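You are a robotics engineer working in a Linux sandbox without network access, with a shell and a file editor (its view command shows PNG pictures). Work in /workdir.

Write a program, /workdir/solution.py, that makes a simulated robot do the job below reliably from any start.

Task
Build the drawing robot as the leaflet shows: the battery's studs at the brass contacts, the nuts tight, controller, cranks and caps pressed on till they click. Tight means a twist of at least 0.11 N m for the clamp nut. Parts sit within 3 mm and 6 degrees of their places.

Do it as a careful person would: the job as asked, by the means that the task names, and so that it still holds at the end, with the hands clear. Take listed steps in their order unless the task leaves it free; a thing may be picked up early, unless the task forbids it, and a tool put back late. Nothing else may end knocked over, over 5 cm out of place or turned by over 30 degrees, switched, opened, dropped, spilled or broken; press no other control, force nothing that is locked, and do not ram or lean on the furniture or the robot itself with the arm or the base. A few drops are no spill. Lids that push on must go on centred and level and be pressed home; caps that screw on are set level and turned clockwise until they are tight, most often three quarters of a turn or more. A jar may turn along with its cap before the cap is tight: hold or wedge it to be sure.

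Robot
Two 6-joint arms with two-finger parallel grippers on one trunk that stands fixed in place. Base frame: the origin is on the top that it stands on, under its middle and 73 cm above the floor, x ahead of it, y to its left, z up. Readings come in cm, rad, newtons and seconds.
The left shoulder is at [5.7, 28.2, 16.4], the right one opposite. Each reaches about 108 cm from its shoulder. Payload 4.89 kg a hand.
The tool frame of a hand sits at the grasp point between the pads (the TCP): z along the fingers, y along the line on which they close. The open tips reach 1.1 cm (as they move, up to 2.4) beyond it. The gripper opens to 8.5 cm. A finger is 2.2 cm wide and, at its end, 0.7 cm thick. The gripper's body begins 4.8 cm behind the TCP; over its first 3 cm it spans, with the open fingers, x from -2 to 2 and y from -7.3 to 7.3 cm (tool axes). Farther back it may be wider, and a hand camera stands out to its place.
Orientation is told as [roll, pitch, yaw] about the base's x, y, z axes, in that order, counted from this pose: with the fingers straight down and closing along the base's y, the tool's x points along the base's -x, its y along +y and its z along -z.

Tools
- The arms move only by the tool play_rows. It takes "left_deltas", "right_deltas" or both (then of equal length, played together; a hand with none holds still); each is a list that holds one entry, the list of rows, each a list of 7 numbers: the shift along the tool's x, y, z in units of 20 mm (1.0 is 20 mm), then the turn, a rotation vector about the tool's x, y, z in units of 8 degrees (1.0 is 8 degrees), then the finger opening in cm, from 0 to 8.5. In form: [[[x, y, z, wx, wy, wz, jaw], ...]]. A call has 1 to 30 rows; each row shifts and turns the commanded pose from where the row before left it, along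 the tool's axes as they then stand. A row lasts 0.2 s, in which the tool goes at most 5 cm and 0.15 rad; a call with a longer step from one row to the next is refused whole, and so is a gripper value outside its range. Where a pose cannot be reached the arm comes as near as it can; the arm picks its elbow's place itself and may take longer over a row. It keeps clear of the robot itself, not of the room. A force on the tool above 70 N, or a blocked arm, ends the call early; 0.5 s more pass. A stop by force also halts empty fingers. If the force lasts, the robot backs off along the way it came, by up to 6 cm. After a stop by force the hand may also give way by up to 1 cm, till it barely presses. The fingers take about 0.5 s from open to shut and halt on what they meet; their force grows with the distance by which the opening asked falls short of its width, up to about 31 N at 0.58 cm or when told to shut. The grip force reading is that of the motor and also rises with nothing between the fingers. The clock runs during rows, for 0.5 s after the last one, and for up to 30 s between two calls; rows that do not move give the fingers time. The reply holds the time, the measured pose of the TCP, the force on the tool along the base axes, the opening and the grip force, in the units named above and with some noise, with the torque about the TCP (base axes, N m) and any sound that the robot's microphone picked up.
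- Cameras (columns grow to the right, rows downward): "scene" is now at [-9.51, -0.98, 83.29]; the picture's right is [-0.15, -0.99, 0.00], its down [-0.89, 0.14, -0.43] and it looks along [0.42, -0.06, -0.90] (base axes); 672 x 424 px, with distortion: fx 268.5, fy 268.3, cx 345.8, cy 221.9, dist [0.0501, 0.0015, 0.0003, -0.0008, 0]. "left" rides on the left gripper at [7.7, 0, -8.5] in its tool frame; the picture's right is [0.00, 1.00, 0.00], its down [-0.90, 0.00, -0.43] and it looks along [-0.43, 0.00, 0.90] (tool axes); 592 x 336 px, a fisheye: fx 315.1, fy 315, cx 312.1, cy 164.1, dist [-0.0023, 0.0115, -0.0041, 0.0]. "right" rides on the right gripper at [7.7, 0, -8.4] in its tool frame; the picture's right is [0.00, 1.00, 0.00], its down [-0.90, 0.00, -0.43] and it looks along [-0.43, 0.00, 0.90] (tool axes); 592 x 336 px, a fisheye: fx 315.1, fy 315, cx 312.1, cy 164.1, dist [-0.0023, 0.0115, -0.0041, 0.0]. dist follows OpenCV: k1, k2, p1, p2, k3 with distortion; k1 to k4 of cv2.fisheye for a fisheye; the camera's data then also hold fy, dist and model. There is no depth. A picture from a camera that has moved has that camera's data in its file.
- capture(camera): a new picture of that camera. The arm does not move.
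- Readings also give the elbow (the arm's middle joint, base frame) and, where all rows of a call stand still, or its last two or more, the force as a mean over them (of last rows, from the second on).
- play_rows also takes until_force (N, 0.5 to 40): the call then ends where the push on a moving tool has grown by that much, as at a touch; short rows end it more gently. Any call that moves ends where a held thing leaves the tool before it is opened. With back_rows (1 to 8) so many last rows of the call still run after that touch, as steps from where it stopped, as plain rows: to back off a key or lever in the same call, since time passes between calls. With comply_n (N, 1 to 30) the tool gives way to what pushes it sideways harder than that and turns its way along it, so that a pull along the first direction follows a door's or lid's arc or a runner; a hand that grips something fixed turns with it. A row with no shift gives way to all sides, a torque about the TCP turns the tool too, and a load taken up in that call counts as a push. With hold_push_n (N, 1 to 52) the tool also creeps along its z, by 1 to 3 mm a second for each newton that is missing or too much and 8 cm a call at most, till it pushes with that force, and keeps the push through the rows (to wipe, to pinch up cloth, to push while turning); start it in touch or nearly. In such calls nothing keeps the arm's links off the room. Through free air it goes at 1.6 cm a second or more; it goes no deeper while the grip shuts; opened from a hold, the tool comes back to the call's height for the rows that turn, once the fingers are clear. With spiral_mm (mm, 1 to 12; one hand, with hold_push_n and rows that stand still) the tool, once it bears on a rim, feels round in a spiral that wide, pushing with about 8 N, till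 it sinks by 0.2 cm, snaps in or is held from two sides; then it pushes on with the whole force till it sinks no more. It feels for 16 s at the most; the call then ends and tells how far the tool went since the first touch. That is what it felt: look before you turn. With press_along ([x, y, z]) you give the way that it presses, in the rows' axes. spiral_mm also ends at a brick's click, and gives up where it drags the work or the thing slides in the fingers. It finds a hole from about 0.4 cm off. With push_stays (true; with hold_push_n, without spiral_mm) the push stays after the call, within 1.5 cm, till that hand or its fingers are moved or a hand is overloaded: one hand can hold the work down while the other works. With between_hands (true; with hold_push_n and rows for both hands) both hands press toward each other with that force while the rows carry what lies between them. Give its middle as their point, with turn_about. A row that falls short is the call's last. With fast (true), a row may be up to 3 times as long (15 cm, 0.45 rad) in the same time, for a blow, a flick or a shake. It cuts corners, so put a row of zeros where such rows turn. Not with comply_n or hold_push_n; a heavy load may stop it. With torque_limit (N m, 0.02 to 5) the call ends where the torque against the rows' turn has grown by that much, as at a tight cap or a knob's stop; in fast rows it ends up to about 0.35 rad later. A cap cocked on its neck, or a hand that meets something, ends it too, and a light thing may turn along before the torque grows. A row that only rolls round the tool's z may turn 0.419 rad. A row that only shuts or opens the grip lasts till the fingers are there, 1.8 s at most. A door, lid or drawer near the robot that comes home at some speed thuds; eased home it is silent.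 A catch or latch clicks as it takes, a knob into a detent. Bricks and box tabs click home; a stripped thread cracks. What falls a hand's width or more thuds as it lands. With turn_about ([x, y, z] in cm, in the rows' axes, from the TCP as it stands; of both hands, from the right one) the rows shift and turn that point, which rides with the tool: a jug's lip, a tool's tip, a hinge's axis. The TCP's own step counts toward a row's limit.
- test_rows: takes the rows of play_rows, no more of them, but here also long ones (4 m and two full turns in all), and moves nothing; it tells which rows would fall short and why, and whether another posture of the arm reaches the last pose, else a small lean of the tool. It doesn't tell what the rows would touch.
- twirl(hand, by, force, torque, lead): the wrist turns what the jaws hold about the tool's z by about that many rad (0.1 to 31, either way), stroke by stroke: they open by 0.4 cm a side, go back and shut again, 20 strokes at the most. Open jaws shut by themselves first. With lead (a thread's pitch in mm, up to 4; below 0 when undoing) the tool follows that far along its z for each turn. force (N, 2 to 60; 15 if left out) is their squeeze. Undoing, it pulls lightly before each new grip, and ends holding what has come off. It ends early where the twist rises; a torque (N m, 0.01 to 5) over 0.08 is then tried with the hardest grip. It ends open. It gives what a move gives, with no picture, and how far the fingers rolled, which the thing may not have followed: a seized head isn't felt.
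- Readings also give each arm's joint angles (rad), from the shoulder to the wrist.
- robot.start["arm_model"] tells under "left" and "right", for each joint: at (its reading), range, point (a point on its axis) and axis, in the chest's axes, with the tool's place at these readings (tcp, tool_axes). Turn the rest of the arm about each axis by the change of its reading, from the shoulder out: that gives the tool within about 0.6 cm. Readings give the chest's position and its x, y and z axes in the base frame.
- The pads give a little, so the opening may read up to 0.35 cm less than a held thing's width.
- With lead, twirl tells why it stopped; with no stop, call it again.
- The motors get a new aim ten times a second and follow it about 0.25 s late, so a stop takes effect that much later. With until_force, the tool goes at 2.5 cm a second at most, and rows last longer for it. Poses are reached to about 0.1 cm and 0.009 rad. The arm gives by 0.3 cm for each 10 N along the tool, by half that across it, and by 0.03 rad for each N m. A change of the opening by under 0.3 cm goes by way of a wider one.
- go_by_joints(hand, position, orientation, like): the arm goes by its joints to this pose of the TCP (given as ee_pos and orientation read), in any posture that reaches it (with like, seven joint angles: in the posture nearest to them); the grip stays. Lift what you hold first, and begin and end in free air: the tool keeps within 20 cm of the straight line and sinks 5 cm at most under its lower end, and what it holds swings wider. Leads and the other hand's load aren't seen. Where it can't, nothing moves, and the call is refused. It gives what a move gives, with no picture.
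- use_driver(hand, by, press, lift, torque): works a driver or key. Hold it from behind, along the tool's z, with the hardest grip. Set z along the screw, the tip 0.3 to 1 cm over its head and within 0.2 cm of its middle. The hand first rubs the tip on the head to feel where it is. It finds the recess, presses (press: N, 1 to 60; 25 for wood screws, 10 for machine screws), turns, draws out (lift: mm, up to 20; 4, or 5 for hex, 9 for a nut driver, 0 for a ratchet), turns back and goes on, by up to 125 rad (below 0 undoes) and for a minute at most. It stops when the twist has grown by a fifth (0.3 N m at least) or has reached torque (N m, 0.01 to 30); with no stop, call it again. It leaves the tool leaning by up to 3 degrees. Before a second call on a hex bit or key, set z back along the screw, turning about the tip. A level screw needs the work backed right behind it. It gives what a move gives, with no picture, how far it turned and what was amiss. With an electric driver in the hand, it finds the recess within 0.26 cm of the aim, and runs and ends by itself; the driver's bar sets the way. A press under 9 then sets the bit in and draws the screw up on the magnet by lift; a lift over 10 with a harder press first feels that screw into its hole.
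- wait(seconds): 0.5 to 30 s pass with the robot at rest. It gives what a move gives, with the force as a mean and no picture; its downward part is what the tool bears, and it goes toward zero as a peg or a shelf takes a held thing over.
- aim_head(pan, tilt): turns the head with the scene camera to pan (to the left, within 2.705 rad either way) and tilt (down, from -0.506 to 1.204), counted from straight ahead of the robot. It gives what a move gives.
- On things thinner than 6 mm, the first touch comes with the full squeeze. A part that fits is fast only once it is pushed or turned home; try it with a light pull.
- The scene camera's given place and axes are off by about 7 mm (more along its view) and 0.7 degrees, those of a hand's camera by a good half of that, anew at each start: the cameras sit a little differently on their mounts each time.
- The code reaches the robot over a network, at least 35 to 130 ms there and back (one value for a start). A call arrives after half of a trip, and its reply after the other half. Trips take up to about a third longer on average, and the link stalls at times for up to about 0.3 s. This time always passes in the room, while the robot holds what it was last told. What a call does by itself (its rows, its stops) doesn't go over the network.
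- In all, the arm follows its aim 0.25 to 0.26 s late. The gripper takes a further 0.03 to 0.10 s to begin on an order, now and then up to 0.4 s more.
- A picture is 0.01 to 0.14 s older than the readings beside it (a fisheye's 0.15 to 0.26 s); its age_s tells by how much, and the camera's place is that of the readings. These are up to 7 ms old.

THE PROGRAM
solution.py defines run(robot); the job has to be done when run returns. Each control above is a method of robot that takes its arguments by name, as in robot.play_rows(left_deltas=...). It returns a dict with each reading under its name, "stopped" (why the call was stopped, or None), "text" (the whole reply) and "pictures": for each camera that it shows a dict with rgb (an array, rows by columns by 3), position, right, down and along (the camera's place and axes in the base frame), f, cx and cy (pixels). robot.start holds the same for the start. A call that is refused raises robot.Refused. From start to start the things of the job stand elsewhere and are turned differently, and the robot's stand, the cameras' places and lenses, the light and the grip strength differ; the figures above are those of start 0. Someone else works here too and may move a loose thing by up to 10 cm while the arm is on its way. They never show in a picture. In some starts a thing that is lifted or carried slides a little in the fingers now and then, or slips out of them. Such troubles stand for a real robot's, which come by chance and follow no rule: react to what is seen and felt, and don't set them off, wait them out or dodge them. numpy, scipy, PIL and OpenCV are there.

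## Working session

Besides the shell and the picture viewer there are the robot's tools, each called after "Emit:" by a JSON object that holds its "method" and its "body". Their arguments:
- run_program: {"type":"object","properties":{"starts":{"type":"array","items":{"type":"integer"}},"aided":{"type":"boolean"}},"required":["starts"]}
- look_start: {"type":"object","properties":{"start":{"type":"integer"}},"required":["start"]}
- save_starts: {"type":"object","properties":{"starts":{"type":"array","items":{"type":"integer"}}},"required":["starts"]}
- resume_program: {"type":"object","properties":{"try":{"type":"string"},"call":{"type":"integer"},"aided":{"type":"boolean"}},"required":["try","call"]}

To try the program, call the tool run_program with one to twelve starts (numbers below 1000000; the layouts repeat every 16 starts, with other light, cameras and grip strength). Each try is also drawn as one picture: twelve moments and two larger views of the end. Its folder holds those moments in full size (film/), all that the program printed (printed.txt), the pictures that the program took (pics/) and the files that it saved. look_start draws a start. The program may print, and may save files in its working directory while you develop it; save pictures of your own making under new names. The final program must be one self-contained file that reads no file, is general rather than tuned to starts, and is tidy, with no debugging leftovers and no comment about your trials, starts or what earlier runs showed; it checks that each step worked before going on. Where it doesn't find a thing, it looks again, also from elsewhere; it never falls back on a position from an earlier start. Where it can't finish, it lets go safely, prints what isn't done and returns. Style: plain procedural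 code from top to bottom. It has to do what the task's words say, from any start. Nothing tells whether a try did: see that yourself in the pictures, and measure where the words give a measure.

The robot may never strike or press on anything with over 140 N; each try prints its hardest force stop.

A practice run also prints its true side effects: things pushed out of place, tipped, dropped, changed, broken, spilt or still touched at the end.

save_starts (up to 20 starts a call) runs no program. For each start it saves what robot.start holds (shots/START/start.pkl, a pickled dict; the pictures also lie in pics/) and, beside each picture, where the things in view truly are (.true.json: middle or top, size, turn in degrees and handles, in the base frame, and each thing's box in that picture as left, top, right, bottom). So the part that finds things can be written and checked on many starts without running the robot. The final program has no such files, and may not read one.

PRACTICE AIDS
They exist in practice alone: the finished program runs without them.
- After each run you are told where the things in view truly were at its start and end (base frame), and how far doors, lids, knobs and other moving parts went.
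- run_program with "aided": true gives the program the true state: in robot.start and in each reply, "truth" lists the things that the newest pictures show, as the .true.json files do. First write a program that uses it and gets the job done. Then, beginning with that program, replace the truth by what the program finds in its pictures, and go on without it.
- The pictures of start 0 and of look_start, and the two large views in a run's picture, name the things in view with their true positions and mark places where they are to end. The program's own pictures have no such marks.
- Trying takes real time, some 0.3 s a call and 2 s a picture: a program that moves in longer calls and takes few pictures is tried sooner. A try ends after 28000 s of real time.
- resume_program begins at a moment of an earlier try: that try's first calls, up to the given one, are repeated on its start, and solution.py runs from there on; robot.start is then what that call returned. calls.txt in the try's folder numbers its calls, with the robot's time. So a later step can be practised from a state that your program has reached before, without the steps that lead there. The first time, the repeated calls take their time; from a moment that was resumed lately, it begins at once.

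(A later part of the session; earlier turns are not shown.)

```bash
cd /workdir/src && cat p3_arm.py
```

```text
# ---------------------------------------------------------------- the arms

JOINTS = [0, 1, 3, 4, 5, 6]  # the readings hold a seventh joint that does not move
FLANGE = np.array([[-1.0, 0, 0], [0, 0, 1], [0, 1, 0]])
FOLDED = np.array([0.02, -0.68, 2.42, 2.5, 2.7, 0.0])  # the idle arm, with its hand drawn back from the mat
CAMERA = pose(np.array([[0, 1, 0], [-0.9033, 0, -0.429], [-0.429, 0, 0.9033]]).T, (7.7, 0, -8.5))
CARRY = 8.0  # the lowest height at which anything travels over the kit


def mirror(hand):
    """The left arm is the mirror image of the right one."""
    return np.diag([1.0, -1.0 if hand == 'left' else 1.0, 1.0, 1.0])


def arm_at(hand, q):
    """The corners of the arm from its foot to its wrist, and the tool's pose."""
    turret = rz(q[0])
    upper = turret @ ry(q[1])
    fore = upper @ ry(q[2])
    wrist = fore @ ry(-q[3])
    R = wrist @ rx(-q[4]) @ ry(q[5]) @ FLANGE
    side = turret[:, 1]
    points = np.cumsum([S.foot, 13.8 * side, 42.5 * upper[:, 2], -13.1 * side, 39.2 * fore[:, 2], 12.7 * side, 10 * wrist[:, 0]], axis=0)
    return apply(mirror(hand), points), mirror(hand) @ pose(R, points[-1] + 24.2 * R[:, 2]) @ mirror(hand)


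def joints_for(M, spare=1.0):
    """The working arm's joint angles for a tool pose, elbow up; None where it is out of reach.

    Goals are chosen with reach to spare; the way between them needs none."""
    M = mirror(S.hand) @ M @ mirror(S.hand)
    c = M[:3, 3] - 24.2 * M[:3, 2] - S.foot
    if norm(c[:2]) < 14:
        return None
    q0 = wrap(np.arctan2(c[1], c[0]) - np.arcsin(13.4 / norm(c[:2])))
    c, R = rz(-q0) @ c, rz(-q0) @ M[:3, :3] @ FLANGE.T
    q4, pitch = np.arccos(np.clip(R[1, 1], -1, 1)), np.arctan2(-R[0, 1], -R[2, 1])
    roll = (ry(pitch) @ rx(-q4)).T @ R
    w = c - 10 * ry(pitch)[:, 0]
    bend = (w[0] ** 2 + w[2] ** 2 - 42.5 ** 2 - 39.2 ** 2) / (2 * 42.5 * 39.2)
    if abs(bend) > 1:
        return None
    q2 = np.arccos(bend)
    q1 = wrap(np.arctan2(w[0], w[2]) - np.arctan2(39.2 * np.sin(q2), 42.5 + 39.2 * bend))
    middle = S.limits[3].mean()
    q = np.array([q0, q1, q2, middle + wrap(q1 + q2 - pitch - middle), q4, np.arctan2(roll[0, 2], roll[0, 0])])
    low, high = np.maximum(S.limits[:, 0], (-9, -9, 0.12 + 0.14 * spare, -9, 0.35, -9)), np.minimum(S.limits[:, 1], (9, 9, 2.8, 9, 2.75, 9))
    return q if (np.minimum(q - low, high - q) > 0.02 + 0.04 * spare).all() else None


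def arm_balls(hand, q):
    """Balls (x, y, z, radius) around an arm: 11 for its foot and upper arm first, 13 for its wrist and hand last."""
    (foot, shoulder, elbow, bend, wrist0, wrist1, wrist2), M = arm_at(hand, q)
    side, out, z = (shoulder - foot) / 13.8, (wrist2 - wrist1) / 10, M[:3, 2]
    eye = apply(M, (7.7, 0, -9.5))
    runs = [(foot, shoulder + 2 * side, 6.2, 3), (shoulder, elbow, 5.2, 8), (elbow + 2 * side, bend, 6, 3), (bend, wrist0, 4.2, 9),
            (wrist0 - side, wrist1, 4.3, 3), (wrist1 - out, wrist2, 4.3, 3), (wrist2 - 2 * z, wrist2 + 15 * z, 4.3, 5),
            (eye, eye, 3, 1), (apply(M, (0, -5, -4)), apply(M, (0, 5, -4)), 2.5, 3), (M[:3, 3], M[:3, 3], 3, 1)]
    return np.vstack([np.c_[np.linspace(a, b, n), np.full(n, r)] for a, b, r, n in runs])


def apart(A, B):
    return (norm(A[:, None, :3] - B[:, :3], axis=2) - A[:, None, 3] - B[:, 3]).min()


def reachable(M, spare=1.0):
    """Joint angles for a pose that keeps the arm off the robot and off the leaflet and shelf behind the mat, or None."""
    q = joints_for(M, spare)
    if q is None:
        return None
    balls = arm_balls(S.hand, q)
    _, back, height = apply(inv(S.world['mat']), balls[:, :3]).T
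    shelf = (np.minimum(16 + 0.5 * height, 38) - back - balls[:, 3]).min()
    return q if min(shelf + 0.5, apart(balls, S.rest_of_robot) - 2, apart(balls[:11], balls[-13:]) - 0.5) > 0.5 * spare else None


def hand_points(opening):
    """Points on the underside of the fingers, the gripper and its camera."""
    y, tip = opening / 2, finger_reach(opening)
    section = [(1.1, y, tip), (1.1, y + 0.7, tip), (1.1, y + 1.0, tip - 1.5), (1.2, y + 1.4, tip - 3), (1.8, y + 2.6, tip - 4.6),
               (2, y / 2 + 5.2, -4.8), (2, 2, -4.8), (4, 3, -7.8)]
    return np.array([(i * x, j * y, z) for x, y, z in section for i in (-1, -0.5, 0, 0.5, 1) for j in (-1, 1)]
                    + [(x, y, -6) for x in (5.5, 7.7, 9.9) for y in (-2.4, 0, 2.4)])


def room(points, but=()):
    """The least distance from the points to the known things on the mat."""
    return min(distance_to(shape_of(name, M), M, points).min() for name, M in S.world.items() if name not in but)


def wrist_clear(M):
    """Whether the arm reaches a pose with its wrist well away from the things on the mat."""
    q = reachable(M)
    return q is not None and room(arm_balls(S.hand, q)[-17:-5, :3]) > 5


def moving_points(opening):
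    """Points on the hand and on what it holds, in the tool's frame."""
    held = [apply(S.grip, edge_points(SHAPES[S.held], UP + 30, 1.0)[0])] if S.held else []
    return np.vstack([hand_points(opening)] + held)


# ---------------------------------------------------------------- moving

def reading(key, hand=None):
    return S.reply[f'{hand or S.hand}_{key}']


def tool(hand=None):
    return pose(Rotation.from_euler('xyz', reading('orientation', hand)).as_matrix() @ DOWN, reading('ee_pos', hand))


def joints(hand=None):
    return np.array(reading('joint angles', hand))[JOINTS]


def rows_to(poses, hand=None):
    rows, now = [], tool(hand)
    for M in poses:
        step = inv(now) @ M
        rows.append([float(v) for v in (*step[:3, 3] / 2, *rotvec(step[:3, :3]) / np.radians(8), S.jaw if hand is None else 8.5)])
        now = M
    return rows


def play(poses, hand=None, **options):
    """Moves the tool through the poses. Returns whether the robot stopped on the way."""
    rows = rows_to(poses, hand)
    for first in range(0, len(rows), 30):
        S.reply = S.robot.play_rows(**{f'{hand or S.hand}_deltas': [rows[first:first + 30]]}, **options)
        S.heard += S.reply['text']
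        if S.reply['stopped']:
            return True
    return False


def line(A, B, step=4.5, long_way=False):
    """Poses along a straight line, turning about the vertical the short way or the long way round."""
    D = B[:3, :3] @ A[:3, :3].T
    quat = Rotation.from_matrix(D).as_quat()
    twist = wrap(2 * np.arctan2(quat[2], quat[3]))
    swing, shift = rotvec(rz(-twist) @ D), B[:3, 3] - A[:3, 3]
    twist -= np.sign(twist) * 2 * np.pi * long_way
    n = int(max(norm(shift) / step, np.hypot(twist, norm(swing)) / 0.14)) + 1
    return [pose(rz(twist * t) @ Rotation.from_rotvec(swing * t).as_matrix() @ A[:3, :3], A[:3, 3] + shift * t)
            for t in np.arange(1, n + 1) / n]


def shift(d, **options):
    return play(line(tool(), shifted(tool(), d)), **options)


def set_jaw(opening):
    S.jaw = float(np.clip(opening, 0, 8.5))
    play([tool()])


def raised(M, opening, height=CARRY):
    """The pose straight above M at which the hand and its load are at least this high."""
    return shifted(M, UP * max(0, height - apply(M, moving_points(opening))[:, 2].min()))


def route(goal, opening):
    """Poses that take the hand up, across and down to a goal in free air, as low as is safe; None where there is no way."""
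    start, points, step = tool(), moving_points(opening), 2.5 if S.held else 4.5
    over_base = shifted(pose(start[:3, :3], S.world['base'][:3, 3]), 22 * UP)
    for height in np.arange(CARRY, CARRY + 13, 1.5):
        A, B = raised(start, opening, height), raised(goal, opening, height)
        up, down = (line(P, Q, step) if abs(P[2, 3] - Q[2, 3]) > 0.1 else [] for P, Q in ((start, A), (B, goal)))
        for via, long_way in ((None, False), (None, True), (over_base, False), (over_base, True)):
            across = line(A, B, step, long_way) if via is None else line(A, via, step) + line(via, B, step, long_way)
            qs = [joints()] + [reachable(M, 0) for M in up + across + down]
            if any(q is None for q in qs[2:]) or np.abs(np.diff([q for q in qs if q is not None], axis=0)).max(initial=0) > 0.8:
                continue
            swept = [apply(M, points) for P, Q in zip([A] + across, across) for M in line(P, Q, step=1.0)]
            if room(np.vstack(swept), [S.held]) > 0.7:
                return up + across + down
    return None


def can_follow(poses):
    """Asks the robot whether its arm could follow these poses."""
    rows = rows_to(poses[::-(len(poses) // 30 + 1)][::-1])
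    text = S.robot.test_rows(**{f'{S.hand}_deltas': [rows]})['text']
    if 'short' in text: note('   TEST', text[28:100], joints_for(poses[-1]))  #D
    return 'short' not in text


def travel(goal, opening=None, then=()):
    """Goes to a pose in free air, if the poses that are to follow are in reach too. Returns whether it got there."""
    poses = route(goal, reading('opening') if opening is None else opening)
    if poses is None or not can_follow(poses + list(then)):
        return False
    S.jaw = S.jaw if opening is None else float(opening)
    play(poses + [goal])
    off = inv(goal) @ tool()
    return norm(off[:3, 3]) < 0.8 and norm(rotvec(off[:3, :3])) < 0.05


def settle(goal, point, within):
    """Corrects the tool's pose until a point that rides with it is where the goal puts it."""
    for _ in range(6):
        off, turn = apply(goal, point) - apply(tool(), point), norm(rotvec(goal[:3, :3] @ tool()[:3, :3].T))
        if norm(off[:2]) < within and abs(off[2]) < 0.15 and turn < 0.009:
            break
        play(line(tool(), goal if turn > 0.007 else shifted(tool(), off)))


def lower(depth, force, step=0.5):
    """Goes straight down until the tool is pushed back with this force. Returns whether it was."""
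    return play(line(tool(), shifted(tool(), -depth * UP), step=step), until_force=force)


def descend_to(M):
    """Goes across to the spot above a pose and down to it. Returns whether the way down was free."""
    above = shifted(M, UP * max(0, tool()[2, 3] - M[2, 3]))
    stopped = play(line(tool(), above) + line(above, M, step=0.5), until_force=4)
    return not stopped or tool()[2, 3] < M[2, 3] + 0.25


def look():
    view = make_view(S.robot.capture(camera=S.hand)['pictures'][S.hand], tool(), max(0, reading('opening')))
    logview(view)  #D
    return view


def look_at(point, distance, slants=(90, 75, 60), bearings=range(0, 360, 30)):
    """Takes a picture of a point from the nearest side that the arm can reach; None where it reaches none."""
    options = []
    for slant in np.radians(slants):
        for bearing in np.radians(bearings):
            R = rz(bearing) @ ry(slant - np.pi / 2) @ DOWN @ rz(np.pi / 2)
            goal = pose(R, point - distance * R[:, 2]) @ inv(CAMERA)
            q = reachable(goal)
            hand = apply(goal, hand_points(8.5))
            if q is not None and hand[:, 2].min() > CARRY and room(hand) > 2:
                options.append((np.abs(q - joints()).max() - 4 * slant, goal))
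    for _, goal in sorted(options, key=lambda o: o[0])[:4]:
        if travel(goal, 8.5):
            return look()
    return None
```

```bash
cd /workdir/src && sed -n 1,380p p4_job.py
```

```text
# ---------------------------------------------------------------- getting to know the kit

def set_base(M):
    S.world['base'], S.world['mat'] = M, shifted(M, (MAT_TOP - PLATE_TOP) * UP)


def locate_kit():
    """Finds the base in the head camera's picture, and looks about if it is not in it."""
    pan, tilt = S.reply['head pan, tilt']
    picture = S.reply['pictures']['scene']
    for d_pan, d_tilt in ((0, 0), (0, -0.12), (-0.2, 0), (0.2, 0)):
        if d_pan or d_tilt:
            S.robot.aim_head(pan=pan + d_pan, tilt=tilt + d_tilt)
            picture = S.robot.capture(camera='scene')['pictures']['scene']
        M = find_base(make_view(picture), (45, 0), 45)
        if M is not None:
            return set_base(M)
    raise RuntimeError('the base plate is not in sight')


def choose_arm():
    """The arm in front of the leaflet works; the other one folds its hand out of the way."""
    model = S.reply['arm_model']['right']
    S.foot, S.limits = np.add(model['point'][0], S.reply['chest position']), np.array(model['range'])[JOINTS]
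    S.hand, idle = sorted(('left', 'right'), key=lambda hand: apply(inv(S.world['base']) @ mirror(hand), S.foot)[1])
    start = joints(idle)
    ends = [arm_at(idle, start + (FOLDED - start) * t)[1] for t in np.linspace(0, 1, 11)]
    play([M for A, B in zip(ends, ends[1:]) for M in line(A, B)], idle)
    head_post = np.c_[np.linspace((0, 0, 0), (-8, 0, 80), 17), np.full(17, 3.5)]
    S.rest_of_robot = np.vstack([arm_balls(idle, joints(idle)), head_post])


def fit_base(views, guess):
    for _ in range(2):
        guess, share = fit(views, 'base', guess, (1, 1, 0, 0, 0, 0.05), (14, 8, 5, 3, 2), (0.4,) * 3 + (0.01,) * 3)
        set_base(guess)
    note('calib', share, guess[:2, 3], np.degrees(yaw_of(guess)), S.mount[:3, 3], rotvec(S.mount[:3, :3]))  #D
    return share


def calibrate():
    """Looks at the base from all round and from both ends of the mat, to learn its exact pose and how the camera
    sits on the hand. Returns the pictures of the mat's ends."""
    views, centre = [], S.world['base'][:3, 3]
    outward = np.degrees(np.arctan2(*(centre - apply(mirror(S.hand), S.foot))[1::-1]))
    sweep = np.array([-135, -70, 0, 70, 135]) * (1 if S.hand == 'left' else -1) * (1 if joints()[5] > 0 else -1)
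    for bearing in outward + sweep:
        view = look_at(centre, 21, (70,), (bearing,)) or look_at(centre, 23, (70,), (bearing - 25, bearing + 25))
        guess = view and (S.world['base'] if views else find_base(view, centre[:2], 4))
        if guess is not None:
            views.append(view)
            fit_base(views, guess)
    ends = [view for point in survey_points()[:2] for view in [look_at(point, 33) or look_at(point, 26)] if view]
    if len(views) < 3 or fit_base(views + ends, S.world['base']) < 0.5:
        raise RuntimeError('the base plate could not be measured')
    return ends


def survey_points():
    near_side = np.sign(apply(inv(S.world['mat']), tool()[:3, 3])[0])
    spots = [(24, -1), (-24, -1), (-14, 0), (-28, -8), (-28, 7), (14, 0), (28, 7), (28, -8), (0, -10)]
    return [apply(S.world['mat'], (x * near_side, y, 0)) for x, y in spots]


def spot_parts(views, names):
    """Enters these parts into the world, the best matches first, so that no two claim the same spot."""
    found = [(score, name, M) for name in names for view in views for score, M in find_part(view, name)]
    for score, name, M in sorted(found, key=lambda f: -f[0]):
        if score > 1.25 and name not in S.world and not taken(name, M):
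            S.world[name] = M
            note('spot', name, score, in_kit(M), truth_gap(name, M))  #D


def overviews():
    """Pictures of the spot where a part went missing, if one did, and then of the whole mat."""
    for point in [S.last_seen] * (S.last_seen is not None) + survey_points():
        view = look_at(point, 33) or look_at(point, 26)
        if view is not None:
            yield view


def survey(names):
    """Looks over the mat until these parts are found standing on it."""
    views = overviews()
    while (missing := [name for name in names if name not in S.world]) and (view := next(views, None)):
        spot_parts([view], missing)


def recheck_loose_parts(view):
    """Finds again the waiting parts that a picture shows to have left their spots."""
    moved = [name for name, M in S.world.items() if name in PARTS and name not in S.done
             and in_full_view(view, name, M) and measure(view, name, M)[1] < 0.35]
    if moved: note('!!!! moved', moved)  #D
    for name in moved:
        del S.world[name]
    spot_parts([view], moved)


def side_views(point):
    """Close pictures of a point from three sides."""
    bearings = np.degrees(yaw_of(tool())) + 45 + np.array([0, -25, 25])
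    views = [look_at(point, 20, (62,), bearings + turn) or look_at(point, 23, (70, 55), bearings * 2 - bearings[0] + turn)
             for turn in (0, 120, 240)]
    return [view for view in views if view]


def search(name):
    """Looks for a part that may lie anywhere and anyhow."""
    tried, best = [], (0.45, None)
    for view in overviews():
        recheck_loose_parts(view)
        for spot in strange_spots(view, name)[:3]:
            if best[0] < 0.62 and all(norm(spot - other) > 2 for other in tried):
                tried.append(spot)
                views = side_views(spot)
                found = find_fallen(views + [view] * (len(views) < 3), name, spot)
                note('search', name, len(views), found[0], *([] if found[1] is None else [in_kit(found[1]), S.dbg[:4], truth_gap(name, found[1])]))  #D
                best = max(best, found, key=lambda f: f[0])
        if best[0] > 0.55:
            break
    if best[1] is None:
        raise RuntimeError(f'the {name} was not found')
    P = best[1]
    upright = P[2, 2] > 0.99 and apply(P, middle_of(name))[2] < MAT_TOP + middle_of(name)[2] + 0.35
    S.world[name] = flat(*P[:2, 3], MAT_TOP, yaw_of(P)) if upright else P


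def forget(name, fallen=True):
    """Gives up what was known of a part's pose, so that it is looked for again."""
    S.last_seen, S.fallen = apply(S.world.pop(name), middle_of(name)), S.fallen or fallen


# ---------------------------------------------------------------- where each part belongs

def pin(colour):
    """The foot of a crank's pin."""
    return apply(S.world[f'{colour} crank'], (CRANK, 0, 1.0))


def place_of(name):
    """The pose in which a part is fitted, and how high above it the part can first touch something."""
    base, colour = S.world['base'], name.split()[0]
    side = 1 if colour in ('orange', 'second') else -1
    if name in ('tile', 'battery', 'controller', 'bar'):
        x, y, z, lead = {'tile': (0, -5.59, 0, 0.45), 'battery': (6.6, -5.19, 0, 1.45),
                         'controller': (-6.6, -5.19, 0, 0.6), 'bar': (0, 7.25, 3.62, 1.72)}[name]
        return base @ flat(x, y, z), lead
    if 'servo' in name:
        return base @ flat(3 * side, 6.01, 0), 1.2
    if 'nut' in name:
        return base @ flat(6.1 * side, 7.25, 4.62), 0.72
    if 'crank' in name:
        shaft = apply(inv(base) @ S.world[f'{colour} servo'], (0, -1, 4.0))
        return base @ flat(*shaft, np.radians(-90 + 65 * side)), 0.85
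    if name == 'spacer':
        return flat(*pin('orange')), 2.9
    if name == 'carriage':
        a, b = pin('blue'), pin('orange')
        half = (b - a)[:2] / 2
        middle = a[:2] + half + np.array([half[1], -half[0]]) * np.sqrt(LINK ** 2 / (half @ half) - 1)
        return flat(*middle, PLATE_TOP + 1.2), 0.1
    if 'link' in name:
        eye, neck = pin(colour) + UP * (colour == 'orange'), S.world['carriage'][:3, 3]
        way = (neck - eye)[:2]
        return flat(*(neck[:2] - way * LINK / norm(way)), eye[2], np.arctan2(way[1], way[0])), 2.3
    if name == 'pen':
        return flat(*S.world['carriage'][:3, 3]), 6.0
    return flat(*(pin(colour) + UP * (2 if colour == 'orange' else 1))), 0.7


def turns_of(name):
    """The turns about the vertical that leave a part the same."""
    count = PARTS[name].alike or 24
    return wrap(np.arange(count) * 2 * np.pi / count)


def placings(name, G, least_room):
    """The poses in which a part, gripped at pose G, can be put in its place, best first."""
    part, (goal, lead), options = PARTS[name], place_of(name), []
    for turn in turns_of(name):
        P = goal @ flat(0, 0, 0, turn)
        q = joints_for(P @ inv(G))
        if q is not None and abs(q[5]) < 2.85:
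            space = room(apply(P @ inv(G), hand_points(part.width + 0.2)), [name])
            cost = 2 * abs(turn) if part.alike else 0.3 * np.abs(q - joints()).max()
            options += [(cost + 3 * max(0, 1 - space), P)] * bool(space > least_room)
    for _, P in sorted(options, key=lambda o: o[0]):
        if wrist_clear(P @ inv(G)) and reachable(shifted(P @ inv(G), UP * (lead + 7))) is not None:
            yield P


# ---------------------------------------------------------------- picking up

def held_pose():
    return tool() @ S.grip


def holding():
    """Whether the part is still between the fingers; one that is not will be looked for."""
    if S.held and reading('opening') < 0.35:
        note('!!!! LOST', S.held, reading('opening'), in_kit(held_pose()))  #D
        S.last_seen, S.fallen, S.held = held_pose()[:3, 3] * [1, 1, 0] + 3 * UP, True, None
    return S.held is not None


def grasps(name, P):
    """Ways to grip a part that stands at pose P, best first: the tool's pose, and whether it can be fitted with that grip."""
    part, options = PARTS[name], []
    opening = min(part.width + 1.6, 8.5)
    leans = [(0, 0)] + [(s * a, 0) for a in (7, 12, 18, 25, 33) for s in (-1, 1)]
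    leans += [(0, s * a) for a in (6, 9, 13, 20) for s in (-1, 1) if part.alike]
    for yaw in yaw_of(P) + (part.across if part.alike else turns_of(name)):
        for pitch, roll in np.radians(leans):
            R = rz(yaw) @ DOWN @ ry(pitch) @ rx(roll)
            low = UP * (1.1 * abs(np.sin(pitch)) + (opening / 2 + 0.7) * abs(np.sin(roll)) * 0.8)
            M = pose(R, apply(P, part.grip) + low - R[:, 2] * finger_reach(part.width))
            q = joints_for(shifted(M, UP * (CARRY - MAT_TOP)))
            if q is not None:
                cost = 8 * abs(pitch) + 8 * abs(roll) + 5 * bool(roll) + 0.2 * np.abs(q - joints()).max() + 3 * max(0, 0.45 - q[2])
                options.append((cost, M, not roll, False))
    while options:
        options.sort(key=lambda o: -o[0])
        cost, M, direct, checked = options.pop()
        if checked:
            yield M, direct
        elif reachable(M) is not None and reachable(shifted(M, UP * (CARRY - MAT_TOP))) is not None:
            points = apply(M, hand_points(opening))
            space = room(points, [name, 'mat'])
            if space > 0.15 and points[20:, 2].min() > MAT_TOP + 0.3:
                fits = direct and next(placings(name, inv(M) @ P, 0.08), None) is not None
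                options.append((cost + 2 * max(0, 1.5 - space) + 5 * (direct and not fits), M, fits, True))


def squared(name, G):
    """A part's pose in the tool's frame after the pads have centred it and turned it to lie flat on them."""
    part = PARTS[name]
    point, R = apply(G, part.grip), G[:3, :3]
    if part.alike:
        k = np.abs(R[1, :2]).argmax()
        R = R @ rz(np.arctan(R[1, 1] / R[1, 0]) if k == 0 else -np.arctan(R[1, 0] / R[1, 1]))
    return pose(R, point * [1, 0, 1] - R @ part.grip)


def measure_grip():
    """Measures how the part sits between the fingers. Returns the share of its outline that was found,
    and whether it has slid far."""
    view, name, G = look(), S.held, S.grip
    turn = 0.02 * (PARTS[name].alike > 0)
    G = G if turn else G @ flat(0, 0, 0, np.arctan2(-G[1, 0], G[1, 1]))
    P, pinched = view.tool @ G, np.rint(np.abs(G[1, :3]))
    M, share = fit([view], name, P, (0.04, 0.04, 0.06, 0.002, 0.002, turn))
    note('grip', '%.2f' % share, (inv(view.tool) @ M - G)[:3, 3].round(2), truth_gap(name, M))  #D
    if share < 0.65:
        loose = (*0.4 - 0.34 * pinched, *0.002 + 0.15 * pinched[:2], turn)
        slid, better = max((fit([view], name, shifted(P, -z * UP), loose, (18, 12, 7, 4, 3, 2)) for z in (0, 0.7)), key=lambda f: f[1])
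        note('  free %.2f' % better, (inv(view.tool) @ slid - G)[:3, 3].round(2), rotvec((inv(view.tool) @ slid)[:3, :3] @ G[:3, :3].T).round(2), truth_gap(name, slid))  #D
        if better > max(share + 0.3, 0.6):
            note('!!!! slid')  #D
            M, share = slid, better
    if share > 0.4:
        S.grip = inv(view.tool) @ M
    moved = inv(G) @ S.grip
    return share, share > 0.4 and (norm(moved[:3, 3]) > 0.7 or moved[2, 2] < np.cos(0.09))


def pick(name):
    """Takes a part that stands on the mat. Returns whether it is held so that it can be fitted."""
    part, known = PARTS[name], S.world[name]
    opening = min(part.width + 1.6, 8.5)
    for M, direct in islice(grasps(name, known), 80):
        if travel(shifted(M, UP * (CARRY - MAT_TOP)), min(opening + 1, 8.5), [shifted(M, -0.3 * UP)]):
            break
    else:
        return pick_anyhow(name)
    note('grasp', name, direct, 'lean %.0f' % np.degrees(np.arccos(-M[2, 2])), 'dir %.0f' % np.degrees(yaw_of(inv(S.world['base']) @ M)))  #D
    view = look()
    P, share = measure(view, name, known)
    note('measured', share, in_kit(P), truth_gap(name, P))  #D
    if share < 0.45 and not S.fallen:
        forget(name, False)
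        spot_parts([view], [name])
        return False
    S.world[name] = P = P if share >= 0.45 else known
    if gap(P, known) > 0.6 or abs(wrap(yaw_of(P) - yaw_of(known))) > 0.1:
        return False
    S.jaw, M = opening, P @ inv(known) @ M
    if descend_to(M):
        settle(M, (0, 0, 2), 0.15)
        set_jaw(0)
        note('closed', reading('opening'), reading('grip_force'), reading('contact_force'))  #D
        if -0.45 < reading('opening') - part.width < 0.25:
            S.held, S.grip = name, squared(name, inv(tool()) @ S.world.pop(name))
            if name == 'pen':
                S.world['pen stand'] = P
            measure_grip()
            return direct
        set_jaw(opening)
    note('!!!! not gripped', tool()[2, 3] - M[2, 3])  #D
    forget(name)
    return False


def attitude(body, axis, width):
    """How to hold the hand so that it sets a part down as nearly upright as can be, given the part's points and its
    own upward axis in the tool's frame. Returns a cost, and which way is then up in that frame."""
    hand, turn = hand_points(width + 0.6), Rotation.align_vectors([-UP], [axis])[0].as_rotvec()
    share = np.linspace(0, 1, 31)
    ups, lean = Rotation.from_rotvec(share[:, None] * turn).apply(axis), (1 - share) * norm(turn)
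    fall = (body @ ups.T).min(0) - (hand @ ups.T - 0.7 * (hand[:, 2:] < 0)).min(0)
    cost = share * norm(turn) + 0.35 * np.maximum(fall, 0) + 0.2 * lean ** 2 + 9 * (lean > 1)
    return cost.min(), ups[cost.argmin()]


def way_out(y):
    """The steepest way up from between two pads that close along y."""
    return (UP - y * y[2]) / norm(UP - y * y[2])


def any_grasps(name, P):
    """Ways to grip a part that lies anyhow, first those that let it be set upright: the tool's pose before and in
    the grip, the part's width there and the opening to come with."""
    body, axis = apply(P, surface(name)), P[:3, 2]
    point = apply(P, (*PARTS[name].grip[:2], 7.3 if name == 'pen' else middle_of(name)[2]))
    level = np.cross(axis, UP + 1e-6) / norm(np.cross(axis, UP + 1e-6))
    radial = Rotation.from_rotvec(np.outer(np.radians(range(0, 180, 30)), axis)).apply(level)
    options = []
    for y in [s * c for c in (P[:3, :3].T if PARTS[name].alike else [axis, *radial]) for s in (1, -1) if abs(c[2]) < 0.72]:
        for pitch, depth, aside in product(np.radians((0, 15, -15, 30, -30, 42, -42, 53, -53)), (0.9, 0.55, 0.25), (0, 0.5, -0.5)):
            R = np.c_[np.cross(way_out(y), y), y, -way_out(y)] @ ry(pitch)
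            X = (body - point) @ R
            between = X[(np.abs(X[:, 0] - aside) < 1.2) & (X[:, 2] < depth)]
            width = np.ptp(between[:, 1]) if len(between) else 9
            if 0.7 < width < 7.4 and depth - between[:, 2].min() < 5.5:
                tcp = np.array([aside, between[:, 1].min() + width / 2, depth - finger_reach(width)])
                cost = attitude(X - tcp, axis @ R, width)[0] + 0.2 * pitch ** 2 + 0.6 * abs(y[2]) + 0.02 * width + 0.1 * abs(aside) - 0.3 * depth
                options += [(cost + 0.2 * (1.6 - spare), pose(R, point + R @ tcp), depth - between[:, 2].min() + 0.7, width, min(width + spare, 8.5))
                            for spare in (1.6, 0.8)]
    for _, M, back, width, opening in sorted(options, key=lambda o: o[0]):
        before, hand = shifted(M, -back * M[:3, 2]), np.vstack([hand_points(opening), hand_points(width)])
        if joints_for(M) is None or apply(M, hand)[:, 2].min() < MAT_TOP + 0.1:
            continue
        if all(room(apply(Q, hand), [name]) > 0.1 for Q in line(before, M, 1.5)[::-1] + [before]) and wrist_clear(M):
            if name != 'pen' or next(placings(name, inv(M) @ P, 0.5), None) is not None:
                yield before, M, width, opening


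def pick_anyhow(name):
    """Takes a part that has fallen over, or onto something. Only the pen, which cannot stand, is fitted with that grip."""
    for before, M, width, opening in islice(any_grasps(name, S.world[name]), 60):
        if travel(raised(before, opening), opening, [before, M]):
            break
    else:
        raise RuntimeError(f'the {name} lies where the hand cannot grip it')
    note('rescue', name, 'lean %.0f roll %.0f' % (np.degrees(np.arccos(-M[2, 2])), np.degrees(np.arcsin(M[2, 1]))), 'cam', M[2, 0], 'w', width, opening)  #D
    if descend_to(before):
        settle(before, (0, 0, 2), 0.1)
        play(line(tool(), M, 0.4), until_force=3)
        set_jaw(0)
        note('closed', reading('opening'), reading('contact_force'), (inv(M) @ tool())[:3, 3].round(2))  #D
        if reading('opening') > max(0.35, 0.5 * width):
            S.held, S.grip = name, inv(M) @ S.world.pop(name)
            stuck = play(line(tool(), shifted(tool(), 2.5 * way_out(M[:3, 1])), 0.4), until_force=9)
            if holding() and stuck:
                let_go()
                forget(name)
            if S.held == 'pen':
                measure_grip()
            return S.held == 'pen'
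        set_jaw(opening)
        play(line(tool(), before))
    note('!!!! not gripped')  #D
    forget(name)
    return False


def let_go():
    S.world[S.held], S.held = held_pose(), None
    set_jaw(reading('opening') + 0.6)
    clear = shifted(tool(), 3 * way_out(tool()[:3, 1]))
    play(line(tool(), clear) + line(clear, raised(clear, S.jaw)))
```

```bash
cd /workdir/src && sed -n 381,700p p4_job.py; cat p5_dev.py
```

```text
def set_down(name):
    """Lays the held part on a free spot of the mat, from which it can be gripped straight."""
    body, opening = apply(S.grip, surface(name)), reading('opening')
    up = attitude(body, S.grip[:3, 2], opening)[1]
    level = Rotation.align_vectors([UP], [tool()[:3, :3] @ up])[0].as_matrix() @ tool()[:3, :3]
    foot, options = apply(mirror(S.hand), S.foot), []
    for turn, x, y in product(np.radians(range(-150, 181, 30)), (-30, -25, -20, -16, 16, 20, 25, 30), (-8, -4, 0, 4, 8)):
        R, spot = rz(turn) @ level, apply(S.world['mat'], (x, y, 0))
        M = pose(R, spot - R @ body.mean(0) * [1, 1, 0] - UP * (body @ up).min())
        options.append((abs(norm((foot - spot)[:2]) - 55) + 6 * abs(turn) + 0.3 * gap(M, tool()), M))
    for _, M in sorted(options, key=lambda o: o[0]):
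        if joints_for(M) is None or room(apply(M, body), ['mat']) < 3.5 or room(apply(M, hand_points(8.5)), ['mat']) < 1:
            continue
        if wrist_clear(M) and travel(raised(M, opening), None, [M]) and holding():
            lower(tool()[2, 3] - M[2, 3] + 2, 3)
            note('set down', name, 'lean %.0f' % np.degrees(np.arccos(-M[2, 2])), 'tilt %.0f' % np.degrees(np.arccos(min(1, held_pose()[2, 2]))), 'z', tool()[2, 3] - M[2, 3], in_kit(held_pose()))  #D
            if holding():
                let_go()
                P = S.world[name]
                S.world[name] = flat(*P[:2, 3], MAT_TOP, yaw_of(P))
                if P[2, 2] < 0.99 or abs(P[2, 3] - MAT_TOP) > 0.5 or name == 'pen':
                    forget(name)
        if not holding():
            return
    raise RuntimeError(f'there is no free spot for the {name}')


# ---------------------------------------------------------------- fitting

def height_over(goal):
    return held_pose()[2, 3] - goal[2, 3]


def seated(goal, lead):
    return height_over(goal) < np.clip(0.55 * lead, 0.25, 0.5)


def feel_for_hole(force):
    """Lets the robot feel round for the hole and push the part in."""
    play([tool()] * 2, hold_push_n=force, spiral_mm=4, press_along=[float(v) for v in -tool()[2, :3]])


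def drop_in(goal, lead):
    """For parts that only have to slide into a frame or over the studs."""
    lower(lead + 0.9, 3)
    status('touch', goal)  #D
    if holding() and not seated(goal, 0.7 * lead):
        feel_for_hole(8)
        status('felt', goal)  #D
        if height_over(goal) > 0.15:
            lower(height_over(goal) + 0.3, 6, 0.25)
            status('down', goal)  #D
    return seated(goal, lead)


def press_on(goal, lead):
    """For parts that click."""
    lower(lead + 0.9, 3, 0.25)
    status('touch', goal)  #D
    for push in (lambda: lower(lead + 0.9, 11, 0.15), lambda: feel_for_hole(25), lambda: lower(lead + 1.5, 32, 0.15)):
        if holding() and 'snap' not in S.heard:
            push()
            status('pushed', goal)  #D
    if holding() and 'snap' in S.heard:
        lower(lead + 0.6, 6, 0.2)
        status('home', goal)  #D
    return 'snap' in S.heard


def screw_on(goal, lead):
    """Sets a nut on its stud and turns it until it is tight. One that jams before it is down is undone again."""
    lower(lead + 0.9, 3, 0.25)
    status('touch', goal)  #D
    feel_for_hole(6)
    status('felt', goal)  #D
    if not holding() or norm((held_pose() - goal)[:2, 3]) > 0.45:
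        return False
    start, turned = tool()[2, 3], 0.0
    while turned < 60 and holding():
        S.reply = S.robot.twirl(hand=S.hand, by=24.0, force=15, torque=0.25, lead=0.8)
        status('twirl', goal)  #D
        turned += max(1.0, float(S.reply.get('fingers rolled', 0)))
        if 'torque asked for' in S.reply['text']:
            note('turned', turned, start - tool()[2, 3])  #D
            if turned > 20:
                return True
            S.reply = S.robot.twirl(hand=S.hand, by=-turned - 6, force=15, lead=-0.8)
            break
    set_jaw(0)
    return False


def hop_in(over, under, point):
    """Moves the held part from just over a peg or hole onto it; while it lands on the rim, tries again a little aside.

    point, in the tool's frame, is the spot of the part that has to find the peg or hole."""
    ring = [r * np.array([np.cos(a), np.sin(a), 0]) for r, n in ((0, 2), (0.13, 6), (0.26, 10)) for a in np.arange(n) * 2.4]
    for miss in ring:
        settle(shifted(over, miss), point, 0.06)
        start = tool()
        touched = play(line(start, under @ inv(over) @ start, 0.15), until_force=2.5)
        note('  hop', miss.round(2), touched, (apply(tool(), point) - apply(under, point)).round(2), reading('contact_force'), reading('wrist_torque'))  #D
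        if not holding():
            return False
        if not touched or (apply(tool(), point) - apply(under, point))[2] < 0.15:
            return True
        play(line(tool(), start))
    return False


def thread_on(goal, lead):
    """For the spacer and the pen, which have little play."""
    over = shifted(goal, UP * (lead + 0.35)) @ inv(S.grip)
    if not hop_in(over, shifted(over, -UP * (2.0 if S.held == 'pen' else 1.3)), S.grip[:3, 3]):
        return False
    play(line(tool(), shifted(tool(), -UP * (height_over(goal) + 0.3)), 0.3), until_force=4, comply_n=2)
    status('down', goal)  #D
    return height_over(goal) < 0.7


def press_cap_on(goal, lead):
    """Sets a cap on its pin and presses it; if the pads cannot press it hard enough, the shut finger tips do."""
    over = shifted(goal, UP * (lead + 0.35)) @ inv(S.grip)
    if not hop_in(over, shifted(over, -0.85 * UP), S.grip[:3, 3]):
        return False
    lower(height_over(goal) + 0.6, 10, 0.15)
    status('pushed', goal)  #D
    if holding() and 'snap' not in S.heard:
        name, R = S.held, tool()[:3, :3]
        let_go()
        M = pose(R, apply(goal, (0, 0, 3.6)) - R[:, 2] * finger_reach(0.6))
        S.jaw = 0.6
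        play(line(tool(), M) + [M] * 2)
        for force in (12, 20):
            if 'snap' not in S.heard:
                lower(tool()[2, 3] - M[2, 3] + 3.3, force, 0.2)
                note('   thumb', force, (tool()[:3, 3] - M[:3, 3]).round(2) + 2.3 * UP, reading('contact_force'))  #D
        play(line(tool(), raised(shifted(tool(), 3 * UP), S.jaw)))
        if 'snap' not in S.heard:
            forget(name)
    return 'snap' in S.heard


def hang_link(goal, lead):
    """Tilts the link to put its large eye on the loose carriage first, and then its small eye on the pin."""
    pin_top, neck_top = goal[2, 3] + 1.9, S.world['carriage'][2, 3] + 6
    to_large_eye, foot = pose(p=(LINK, 0, 0)), pin(S.held.split()[0])
    large, small = apply(S.grip, (LINK, 0, 0)), S.grip[:3, 3]

    def tilted(z_large, z_small):
        eye = shifted(goal @ to_large_eye, UP * (z_large - goal[2, 3]))
        return eye @ pose(ry((z_small - z_large) / LINK)) @ inv(to_large_eye) @ inv(S.grip)

    if not hop_in(tilted(neck_top + 0.4, pin_top + 1.1), tilted(neck_top - 0.5, pin_top + 0.25), large):
        return False
    way = (apply(tool(), large) - foot)[:2]
    aim = pose(p=foot) @ flat(0, 0, 0, wrap(np.arctan2(way[1], way[0]) - yaw_of(goal))) @ pose(p=-foot)
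    over, under = tilted(neck_top - 0.5, pin_top + 0.25), tilted(neck_top - 0.65, pin_top - 0.5)
    over, under = (aim @ shifted(M, (foot - apply(M, small)) * [1, 1, 0]) for M in (over, under))
    if not hop_in(over, under, small):
        return False
    P = held_pose()
    play(line(tool(), flat(*P[:2, 3], goal[2, 3] + 0.4, yaw_of(P)) @ inv(S.grip), 0.15), until_force=4)
    status('level', goal)  #D
    lower(height_over(goal) + 0.3, 4, 0.25)
    status('down', goal)  #D
    return height_over(goal) < 0.7


def fit_part(name, fussy):
    """Carries the held part to its place, fits it and lets it go. Returns whether it went home.

    With fussy, a part that has slid far in the fingers is not tried, so that it can be gripped afresh."""
    lead = place_of(name)[1]
    for goal in islice(placings(name, S.grip, -0.15), 8):
        M = goal @ inv(S.grip)
        if travel(raised(shifted(M, UP * (lead + 1.2)), PARTS[name].width), None, [M]) or not holding():
            break
    else:
        note('!!!! no way')  #D
        return False
    checkpoint(name + ' over')  #D
    method = {'nut': screw_on, 'link': hang_link, 'pen': thread_on, 'spacer': thread_on, 'cap': press_cap_on,
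              'controller': press_on, 'crank': press_on}.get(name.split()[-1], drop_in)
    for turn in (0,) if method in (hang_link, press_cap_on) or name == 'spacer' else (0, 0.012, -0.012):
        share, slid = measure_grip() if holding() else (1, False)
        if share < 0.4 and reachable(shifted(tool(), 5 * UP)) is not None:
            play(line(tool(), shifted(tool(), 5 * UP), 2.5))
            share, slid = measure_grip() if holding() else (1, False)
        if not holding() or slid and fussy:
            break
        S.heard, M = '', shifted(goal @ flat(0, 0, 0, turn) @ inv(S.grip), UP * (lead + 0.35))
        if method is not hang_link and descend_to(M):
            settle(M, S.grip[:3, 3], 0.07)
        if holding() and method(goal, lead):
            if holding():
                let_go()
            S.world.setdefault(name, goal)
            return True
        note('!!!! not home')  #D
        if holding():
            play(line(tool(), shifted(M, 0.9 * UP), 0.5), until_force=12)
    return False


def views_round(point):
    """Pictures of a point on the base from where the hand is and from two sides."""
    S.jaw = 5
    play([tool()] * 2)
    views, ahead = [look()], np.degrees(yaw_of(tool())) + 45
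    for bearings in ((0, 15, -15, 180), (90, 75, 105, 270)):
        views.append(look_at(point + 2 * UP, 17, (58,), ahead + np.array(bearings)) or look_at(point + 2 * UP, 22, (62,), ahead + np.array(bearings)))
    return [view for view in views if view]


def check_part(name):
    """Looks whether a part that was let go is in its place, and notes where exactly. A click or a tight thread
    has already told as much."""
    goal, was, kind = place_of(name)[0], S.world[name], name.split()[-1]
    views = views_round(was[:3, 3])
    M, share = fit(views, name, flat(*was[:2, 3], goal[2, 3], yaw_of(was)), (0.3, 0.3, 0, 0, 0, 0.05 * (PARTS[name].alike > 0)))
    F, share2 = fit(views, name, M, (0.3, 0.3, 0.3, 0.05, 0.05, 0.05 * (PARTS[name].alike > 0)))  #D
    note('placed', name, len(views), '%.2f' % share, in_kit(M), 'gap %.2f' % gap(M, goal), 'free %.2f dz %.2f tilt %.1f' % (share2, apply(F, middle_of(name))[2] - apply(M, middle_of(name))[2], np.degrees(np.arccos(min(1, F[2, 2])))), truth_gap(name, M))  #D
    if kind in ('controller', 'nut', 'crank', 'cap'):
        S.world[name] = M if kind == 'crank' and share > 0.35 else goal
        return True
    if share < 0.4:
        forget(name)
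        search(name)
        M = S.world[name]
    S.world[name] = flat(*M[:2, 3], goal[2, 3], yaw_of(M)) if kind in ('carriage', 'link') else goal
    coupled = kind != 'link' or gap(M @ flat(LINK, 0, 0), follow_carriage(views)) < 0.5
    if coupled and gap(M, goal) < 0.45 and M[2, 2] > 0.995 and abs(M[2, 3] - goal[2, 3]) < 0.35:
        return True
    note('!!!! not in place')  #D
    forget(name)
    return False


def follow_carriage(views):
    """Notes where the carriage stands now."""
    M, share = fit(views, 'carriage', S.world['carriage'], (0.5, 0.5, 0, 0, 0, 0), (16, 9, 5, 3, 2))
    note('  carriage', '%.2f' % share, in_kit(M), truth_gap('carriage', M))  #D
    if share > 0.4:
        S.world['carriage'] = M
    return S.world['carriage']


# ---------------------------------------------------------------- the job

def mount_part(name):
    """Finds, takes, fits and checks one part, and starts over from wherever the part is when something fails."""
    tried = False
    for attempt in range(14):
        S.fallen = S.fallen or attempt > 3
        if not S.fallen:
            survey([name])
        if name not in S.world:
            search(name)
        standing = S.world[name][2, 2] > 0.999 and abs(S.world[name][2, 3] - MAT_TOP) < 0.01
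        if tried and standing and 'link' in name:
            tried = False
            if 'orange' in name:
                follow_carriage(views_round(S.world['carriage'][:3, 3]))
            elif not check_part('carriage'):
                mount_part('carriage')
        if pick(name) if standing else pick_anyhow(name):
            tried = True
            if fit_part(name, attempt < 8 and name != 'pen') and check_part(name):
                return
        if holding():
            set_down(name)
    raise RuntimeError(f'the {name} could not be fitted')


def withdraw():
    """Lays down what the hand still holds and takes the hand up, clear of everything."""
    if holding():
        try:
            set_down(S.held)
        except RuntimeError:
            lower(tool()[2, 3] - MAT_TOP, 3)
            let_go()
    play(list(takewhile(lambda M: reachable(M, 0) is not None, line(tool(), raised(tool(), S.jaw, 20), 2))))


def run(robot):
    S.robot, S.reply, S.mount, S.world, S.done = robot, robot.start, np.eye(4), {}, []
    S.hand, S.held, S.jaw, S.heard, S.last_seen, S.fallen = None, None, 8.5, '', None, False
    resumed = dev_begin()  #D
    if 'main_experiment' in globals(): return main_experiment()  #D
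    try:
        if resumed: raise Resumed  #D
        locate_kit()
        choose_arm()
        spot_parts(calibrate(), PARTS)
        survey(PARTS)
    except Resumed: pass  #D
    except (RuntimeError, robot.Refused) as trouble: return print('Stopped:', trouble)  #D
    try:  #D
        for name in PARTS:
            if name in S.done: continue  #D
            checkpoint(name)  #D
            S.last_seen, S.fallen = None, False
            mount_part(name)
            S.done.append(name)
            if name == STOP_AFTER: break  #D
    except (RuntimeError, robot.Refused) as trouble:
        print(f'Stopped: {trouble}. Not fitted: {", ".join(name for name in PARTS if name not in S.done)}.')
    if S.hand:
        withdraw()
    dev_end()  #D


# ---- DEV
import pickle, base64
np.set_printoptions(precision=3, suppress=True, linewidth=200)
D = SimpleNamespace(calls=0, views=[], truth=None, log=open('log.txt', 'w'))
def note(*a):
    a = [round(float(x), 3) if isinstance(x, (float, np.floating)) else x for x in a]
    print('%d %.0fs' % (D.calls, S.reply['time_s']), *a, file=D.log, flush=True)
def in_kit(M):
    K = inv(S.world['base']) @ M
    return np.r_[K[:3, 3], np.degrees(yaw_of(K))].round(2)
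def state():
    return {k: v for k, v in vars(S).items() if k not in ('robot', 'reply', 'heard')}
def logview(view):
    D.views.append(dict(call=D.calls, tool=view.tool, opening=view.opening, state=pickle.dumps(state()), truth=D.truth, time=S.reply['time_s']))
    pickle.dump(D.views, open('views.pkl', 'wb'))
def checkpoint(tag):
    note('== CHECKPOINT', tag)
    pickle.dump(state(), open('cp_%d.pkl' % D.calls, 'wb'))
PLAIN = ('time_s', 'left', 'right', 'chest', 'head')
class Counting:
    def __init__(self, robot): self.r = robot; self.Refused = robot.Refused; self.start = robot.start
    def __getattr__(self, k):
        f = getattr(self.r, k)
        def call(**kw):
            r = f(**kw); D.calls += 1
            if r.get('truth'): D.truth = r['truth']
            extra = [l for l in r['text'].split('\n') if l and not l.startswith(PLAIN) and 'changed by as much' not in l and not l.startswith('truth')]
            if extra and k not in ('capture', 'test_rows'): note('   TEXT', k, ' | '.join(extra)[:400])
            return r
        return call
class Resumed(Exception): pass
def dev_begin():
    S.robot = Counting(S.robot)
    if RESUME is None: return False
    D.calls = RESUME[0]
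    vars(S).update(pickle.loads(base64.b64decode(RESUME[1])))
    return True
def status(tag, goal):
    d = inv(goal) @ held_pose()
    note('  ', tag, 'off', d[:3, 3].round(2), 'F', reading('contact_force'), 'T', reading('wrist_torque'), 'jaw', reading('opening'))
TRUTH_NAMES = {'tile': 'drawing tile', 'battery': 'block battery', 'controller': 'plotter controller', 'bar': 'servo bar', 'first nut': 'clamp nut', 'second nut': 'clamp nut',
               'spacer': 'elbow spacer', 'carriage': 'pen carriage', 'pen': 'plotter pen', 'orange cap': 'orange elbow cap', 'blue cap': 'blue elbow cap'}
def truth_gap(name, M):
    if not D.truth: return ''
    body = corners(SHAPES[name]); c = apply(M, (body.min(0) + body.max(0)) / 2)
    ts = [t for t in D.truth if t['name'] == TRUTH_NAMES.get(name, name)]
    if not ts: return 'T-'
    t = min(ts, key=lambda t: norm(c - t['centre']))
    return 'T%s y%.0f t%s' % (np.round(t['centre'] - c, 1), t['yaw'], t['tilt'])
def dev_end():
    note('END', S.done)
    if D.truth:
        try:
            look_at(S.world['base'][:3, 3], 28)
            for t in D.truth: note('FINAL', t['name'], apply(inv(S.world['base']), t['centre']).round(2), round(t['yaw'] - np.degrees(yaw_of(S.world['base']))), 'tilt', t['tilt'])
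        except Exception as e: note('final look failed', e)
```

View /workdir/start0/pics/000_scene.png

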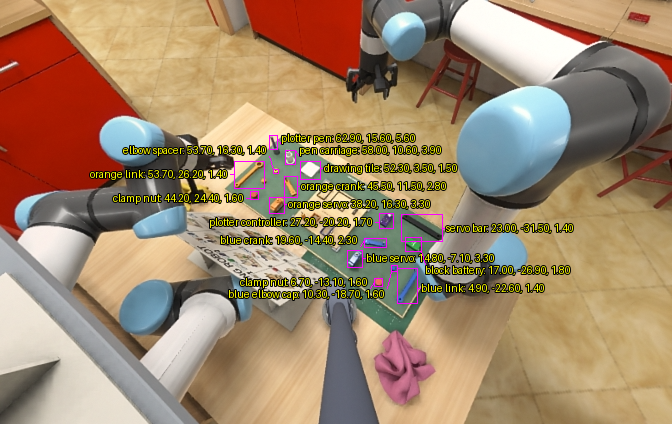

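```bash
cd /workdir/dev && cat rv.py t58.py; ls ../runs
```

```text
import sys,pickle,glob,os,time,json
exec(''.join(open('/workdir/src/'+f).read() for f in ('p1_head.py','p2_vision.py','p3_arm.py','p4_job.py')))
np.set_printoptions(precision=3,suppress=True,linewidth=200)
def note(*a): pass
def load(run):
    d='/workdir/runs/'+run; V=pickle.load(open(d+'/views.pkl','rb'))
    fs=[f for f in sorted(glob.glob(d+'/pics/*.png')) if not f.split('/')[-1].startswith('000') and 'scene' not in f]
    assert len(fs)>=len(V),(len(fs),len(V))
    for v,f in zip(V,fs[-len(V):]): v['file']=f; v['st']=pickle.loads(v['state'])
    return V
def view_of(v):
    p=json.load(open(v['file'][:-4]+'.json')); p['rgb']=cv2.imread(v['file'])[...,::-1].copy()
    w=make_view(p,v['tool'],v['opening']); w.rgb=p['rgb']; return w
def use(v): vars(S).update(pickle.loads(v['state']))
def overlay(view,items,box=None,scale=3):
    img=cv2.resize(view.rgb,None,fx=scale,fy=scale,interpolation=cv2.INTER_CUBIC); al=[]
    for name,M in items:
        X,n,s=outline(view,name,M); uv=pixels(view,apply(inv(camera(view))@M,X)); al.append(uv)
        for u in uv: cv2.circle(img,tuple(np.rint((u+.5)*scale-.5).astype(int)),1,(255,0,255),-1)
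    if box:
        uv=np.vstack(al); c=((uv.min(0)+uv.max(0))/2 if len(uv) else np.array([300,170]))*scale
        img=cv2.getRectSubPix(img,box,tuple(map(float,c)))
    return img
def save(imgs,cols,f='/workdir/dev/o.png'):
    while len(imgs)%cols: imgs.append(imgs[0]*0)
    cv2.imwrite(f,np.vstack([np.hstack(imgs[i:i+cols]) for i in range(0,len(imgs),cols)])[...,::-1])
def at(run,call):
    V=load(run); v=min(V,key=lambda v:abs(v['call']-call)); use(v); return view_of(v)
PAL=np.array([(90,60,90),(60,130,90),(220,190,140),(0,0,0),(0,60,255),(255,130,0),(255,0,0),(255,255,0),(160,0,220),(0,255,0),(255,255,255),(0,200,200),(0,100,100),(0,0,0),(0,0,0)],float)
def classes(w):
    m=w.maps[:METAL].astype(float)/255; t=m.sum(0)
    return (np.einsum('cij,ck->ijk',m,PAL[:METAL])/np.maximum(t,1)[...,None]+np.maximum(1-t,0)[...,None]*np.array([110,70,110])).astype(np.uint8)
from rv import *
from bench import TN,tgap
import multiprocessing as mp
cv2.setNumThreads(1)
OFF={'battery':0,'controller':0,'orange servo':0,'blue servo':0,'orange crank':-25,'blue crank':-155}
def flipped(name,M):
    middle=pose(p=middle_of(name)*[1,1,0]); return M@middle@flat(0,0,0,np.pi)@inv(middle)
def true_pose(n,t,z):
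    body=corners(SHAPES[n]); c=(body.min(0)+body.max(0))/2; R=rz(np.radians(t['yaw']+OFF[n]))
    return flat(*(np.array(t['centre'])-R@c)[:2],z,np.radians(t['yaw']+OFF[n]))
def job(run):
    V=load(run); out=[]; cnt={}
    for v in V[5:]:
        if v['st']['held'] or not v['truth']: continue
        use(v); w=None; cam=json.load(open(v['file'][:-4]+'.json'))
        for n in OFF:
            ts=[t for t in v['truth'] if t['name']==TN.get(n,n) and t['tilt']<3]
            if not ts: continue
            t=ts[0]; d=np.array(t['centre'])-cam['position']; dist=norm(d); off=np.degrees(np.arccos(d@cam['along']/dist))
            body=corners(SHAPES[n]); zb=t['centre'][2]-np.ptp(body[:,2])/2
            placed=zb>1.5
            if placed and (n in S.done or n not in S.world): continue
            kind='placed' if placed else 'far' if dist>29 else 'pre' if v['opening']<8 and off<25 else 'side' if off<35 else None
            if kind is None or cnt.get((n,kind),0)>=(3 if kind!='far' else 2) or off>42: continue
            w=w or view_of(v); M=true_pose(n,t,place_of(n)[0][2,3] if placed else MAT_TOP)
            if not in_full_view(w,n,M): continue
            cnt[n,kind]=cnt.get((n,kind),0)+1
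            doubt=(0.5,0.5,0,0,0,0.1); A=fit([w],n,M,doubt); B=fit([w],n,flipped(n,A[0]),doubt,(5,3,2))
            out.append((run,v['call'],n,kind,A,B,marking_seen(w,n,A[0]),marking_seen(w,n,B[0])))
    return out
if __name__=='__main__':
    runs=sorted(os.path.basename(d) for p in ('015','016','019','020') for d in glob.glob('/workdir/runs/%s_*'%p))
    with mp.Pool(2) as p: R=sum(p.map(job,runs,1),[])
    pickle.dump(R,open('t58.pkl','wb'))
    for n in OFF:
        for kind in ('far','pre','side','placed'):
            r=[x for x in R if x[2]==n and x[3]==kind]
            if not r: continue
            ds=np.array([x[4][1]-x[5][1] for x in r]); dm=np.array([x[6]-x[7] for x in r])
            f=lambda a:'%+.2f (%+.2f..) wrong %d'%(a.mean(),a.min(),(a<=0).sum())
            print('%-12s %-6s n%3d share'%(n,kind,len(r)),f(ds),'| mark',f(dm),'| sum',f(ds+dm))
002_start1
004_start3
005_start3
006_start0
006_start1
006_start3
007_start0
007_start1
007_start3
008_start1
009_start1
010_start0
010_start1
011_start0
011_start1
011_start3
012_start1
013_start0
014_start0
014_start1
014_start3
015_start0
015_start1
015_start2
015_start3
015_start4
015_start7
016_start10
016_start11
016_start12
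016_start13
016_start14
016_start15
016_start17
016_start33
016_start5
016_start6
016_start8
016_start9
017_start0
017_start1
017_start12
017_start2
017_start3
017_start5
018_start0
018_start1
018_start2
018_start3
018_start5
019_start11
019_start12
019_start14
019_start20
019_start21
019_start23
019_start33
019_start6
020_start17
020_start22
020_start24
020_start25
020_start26
020_start27
```

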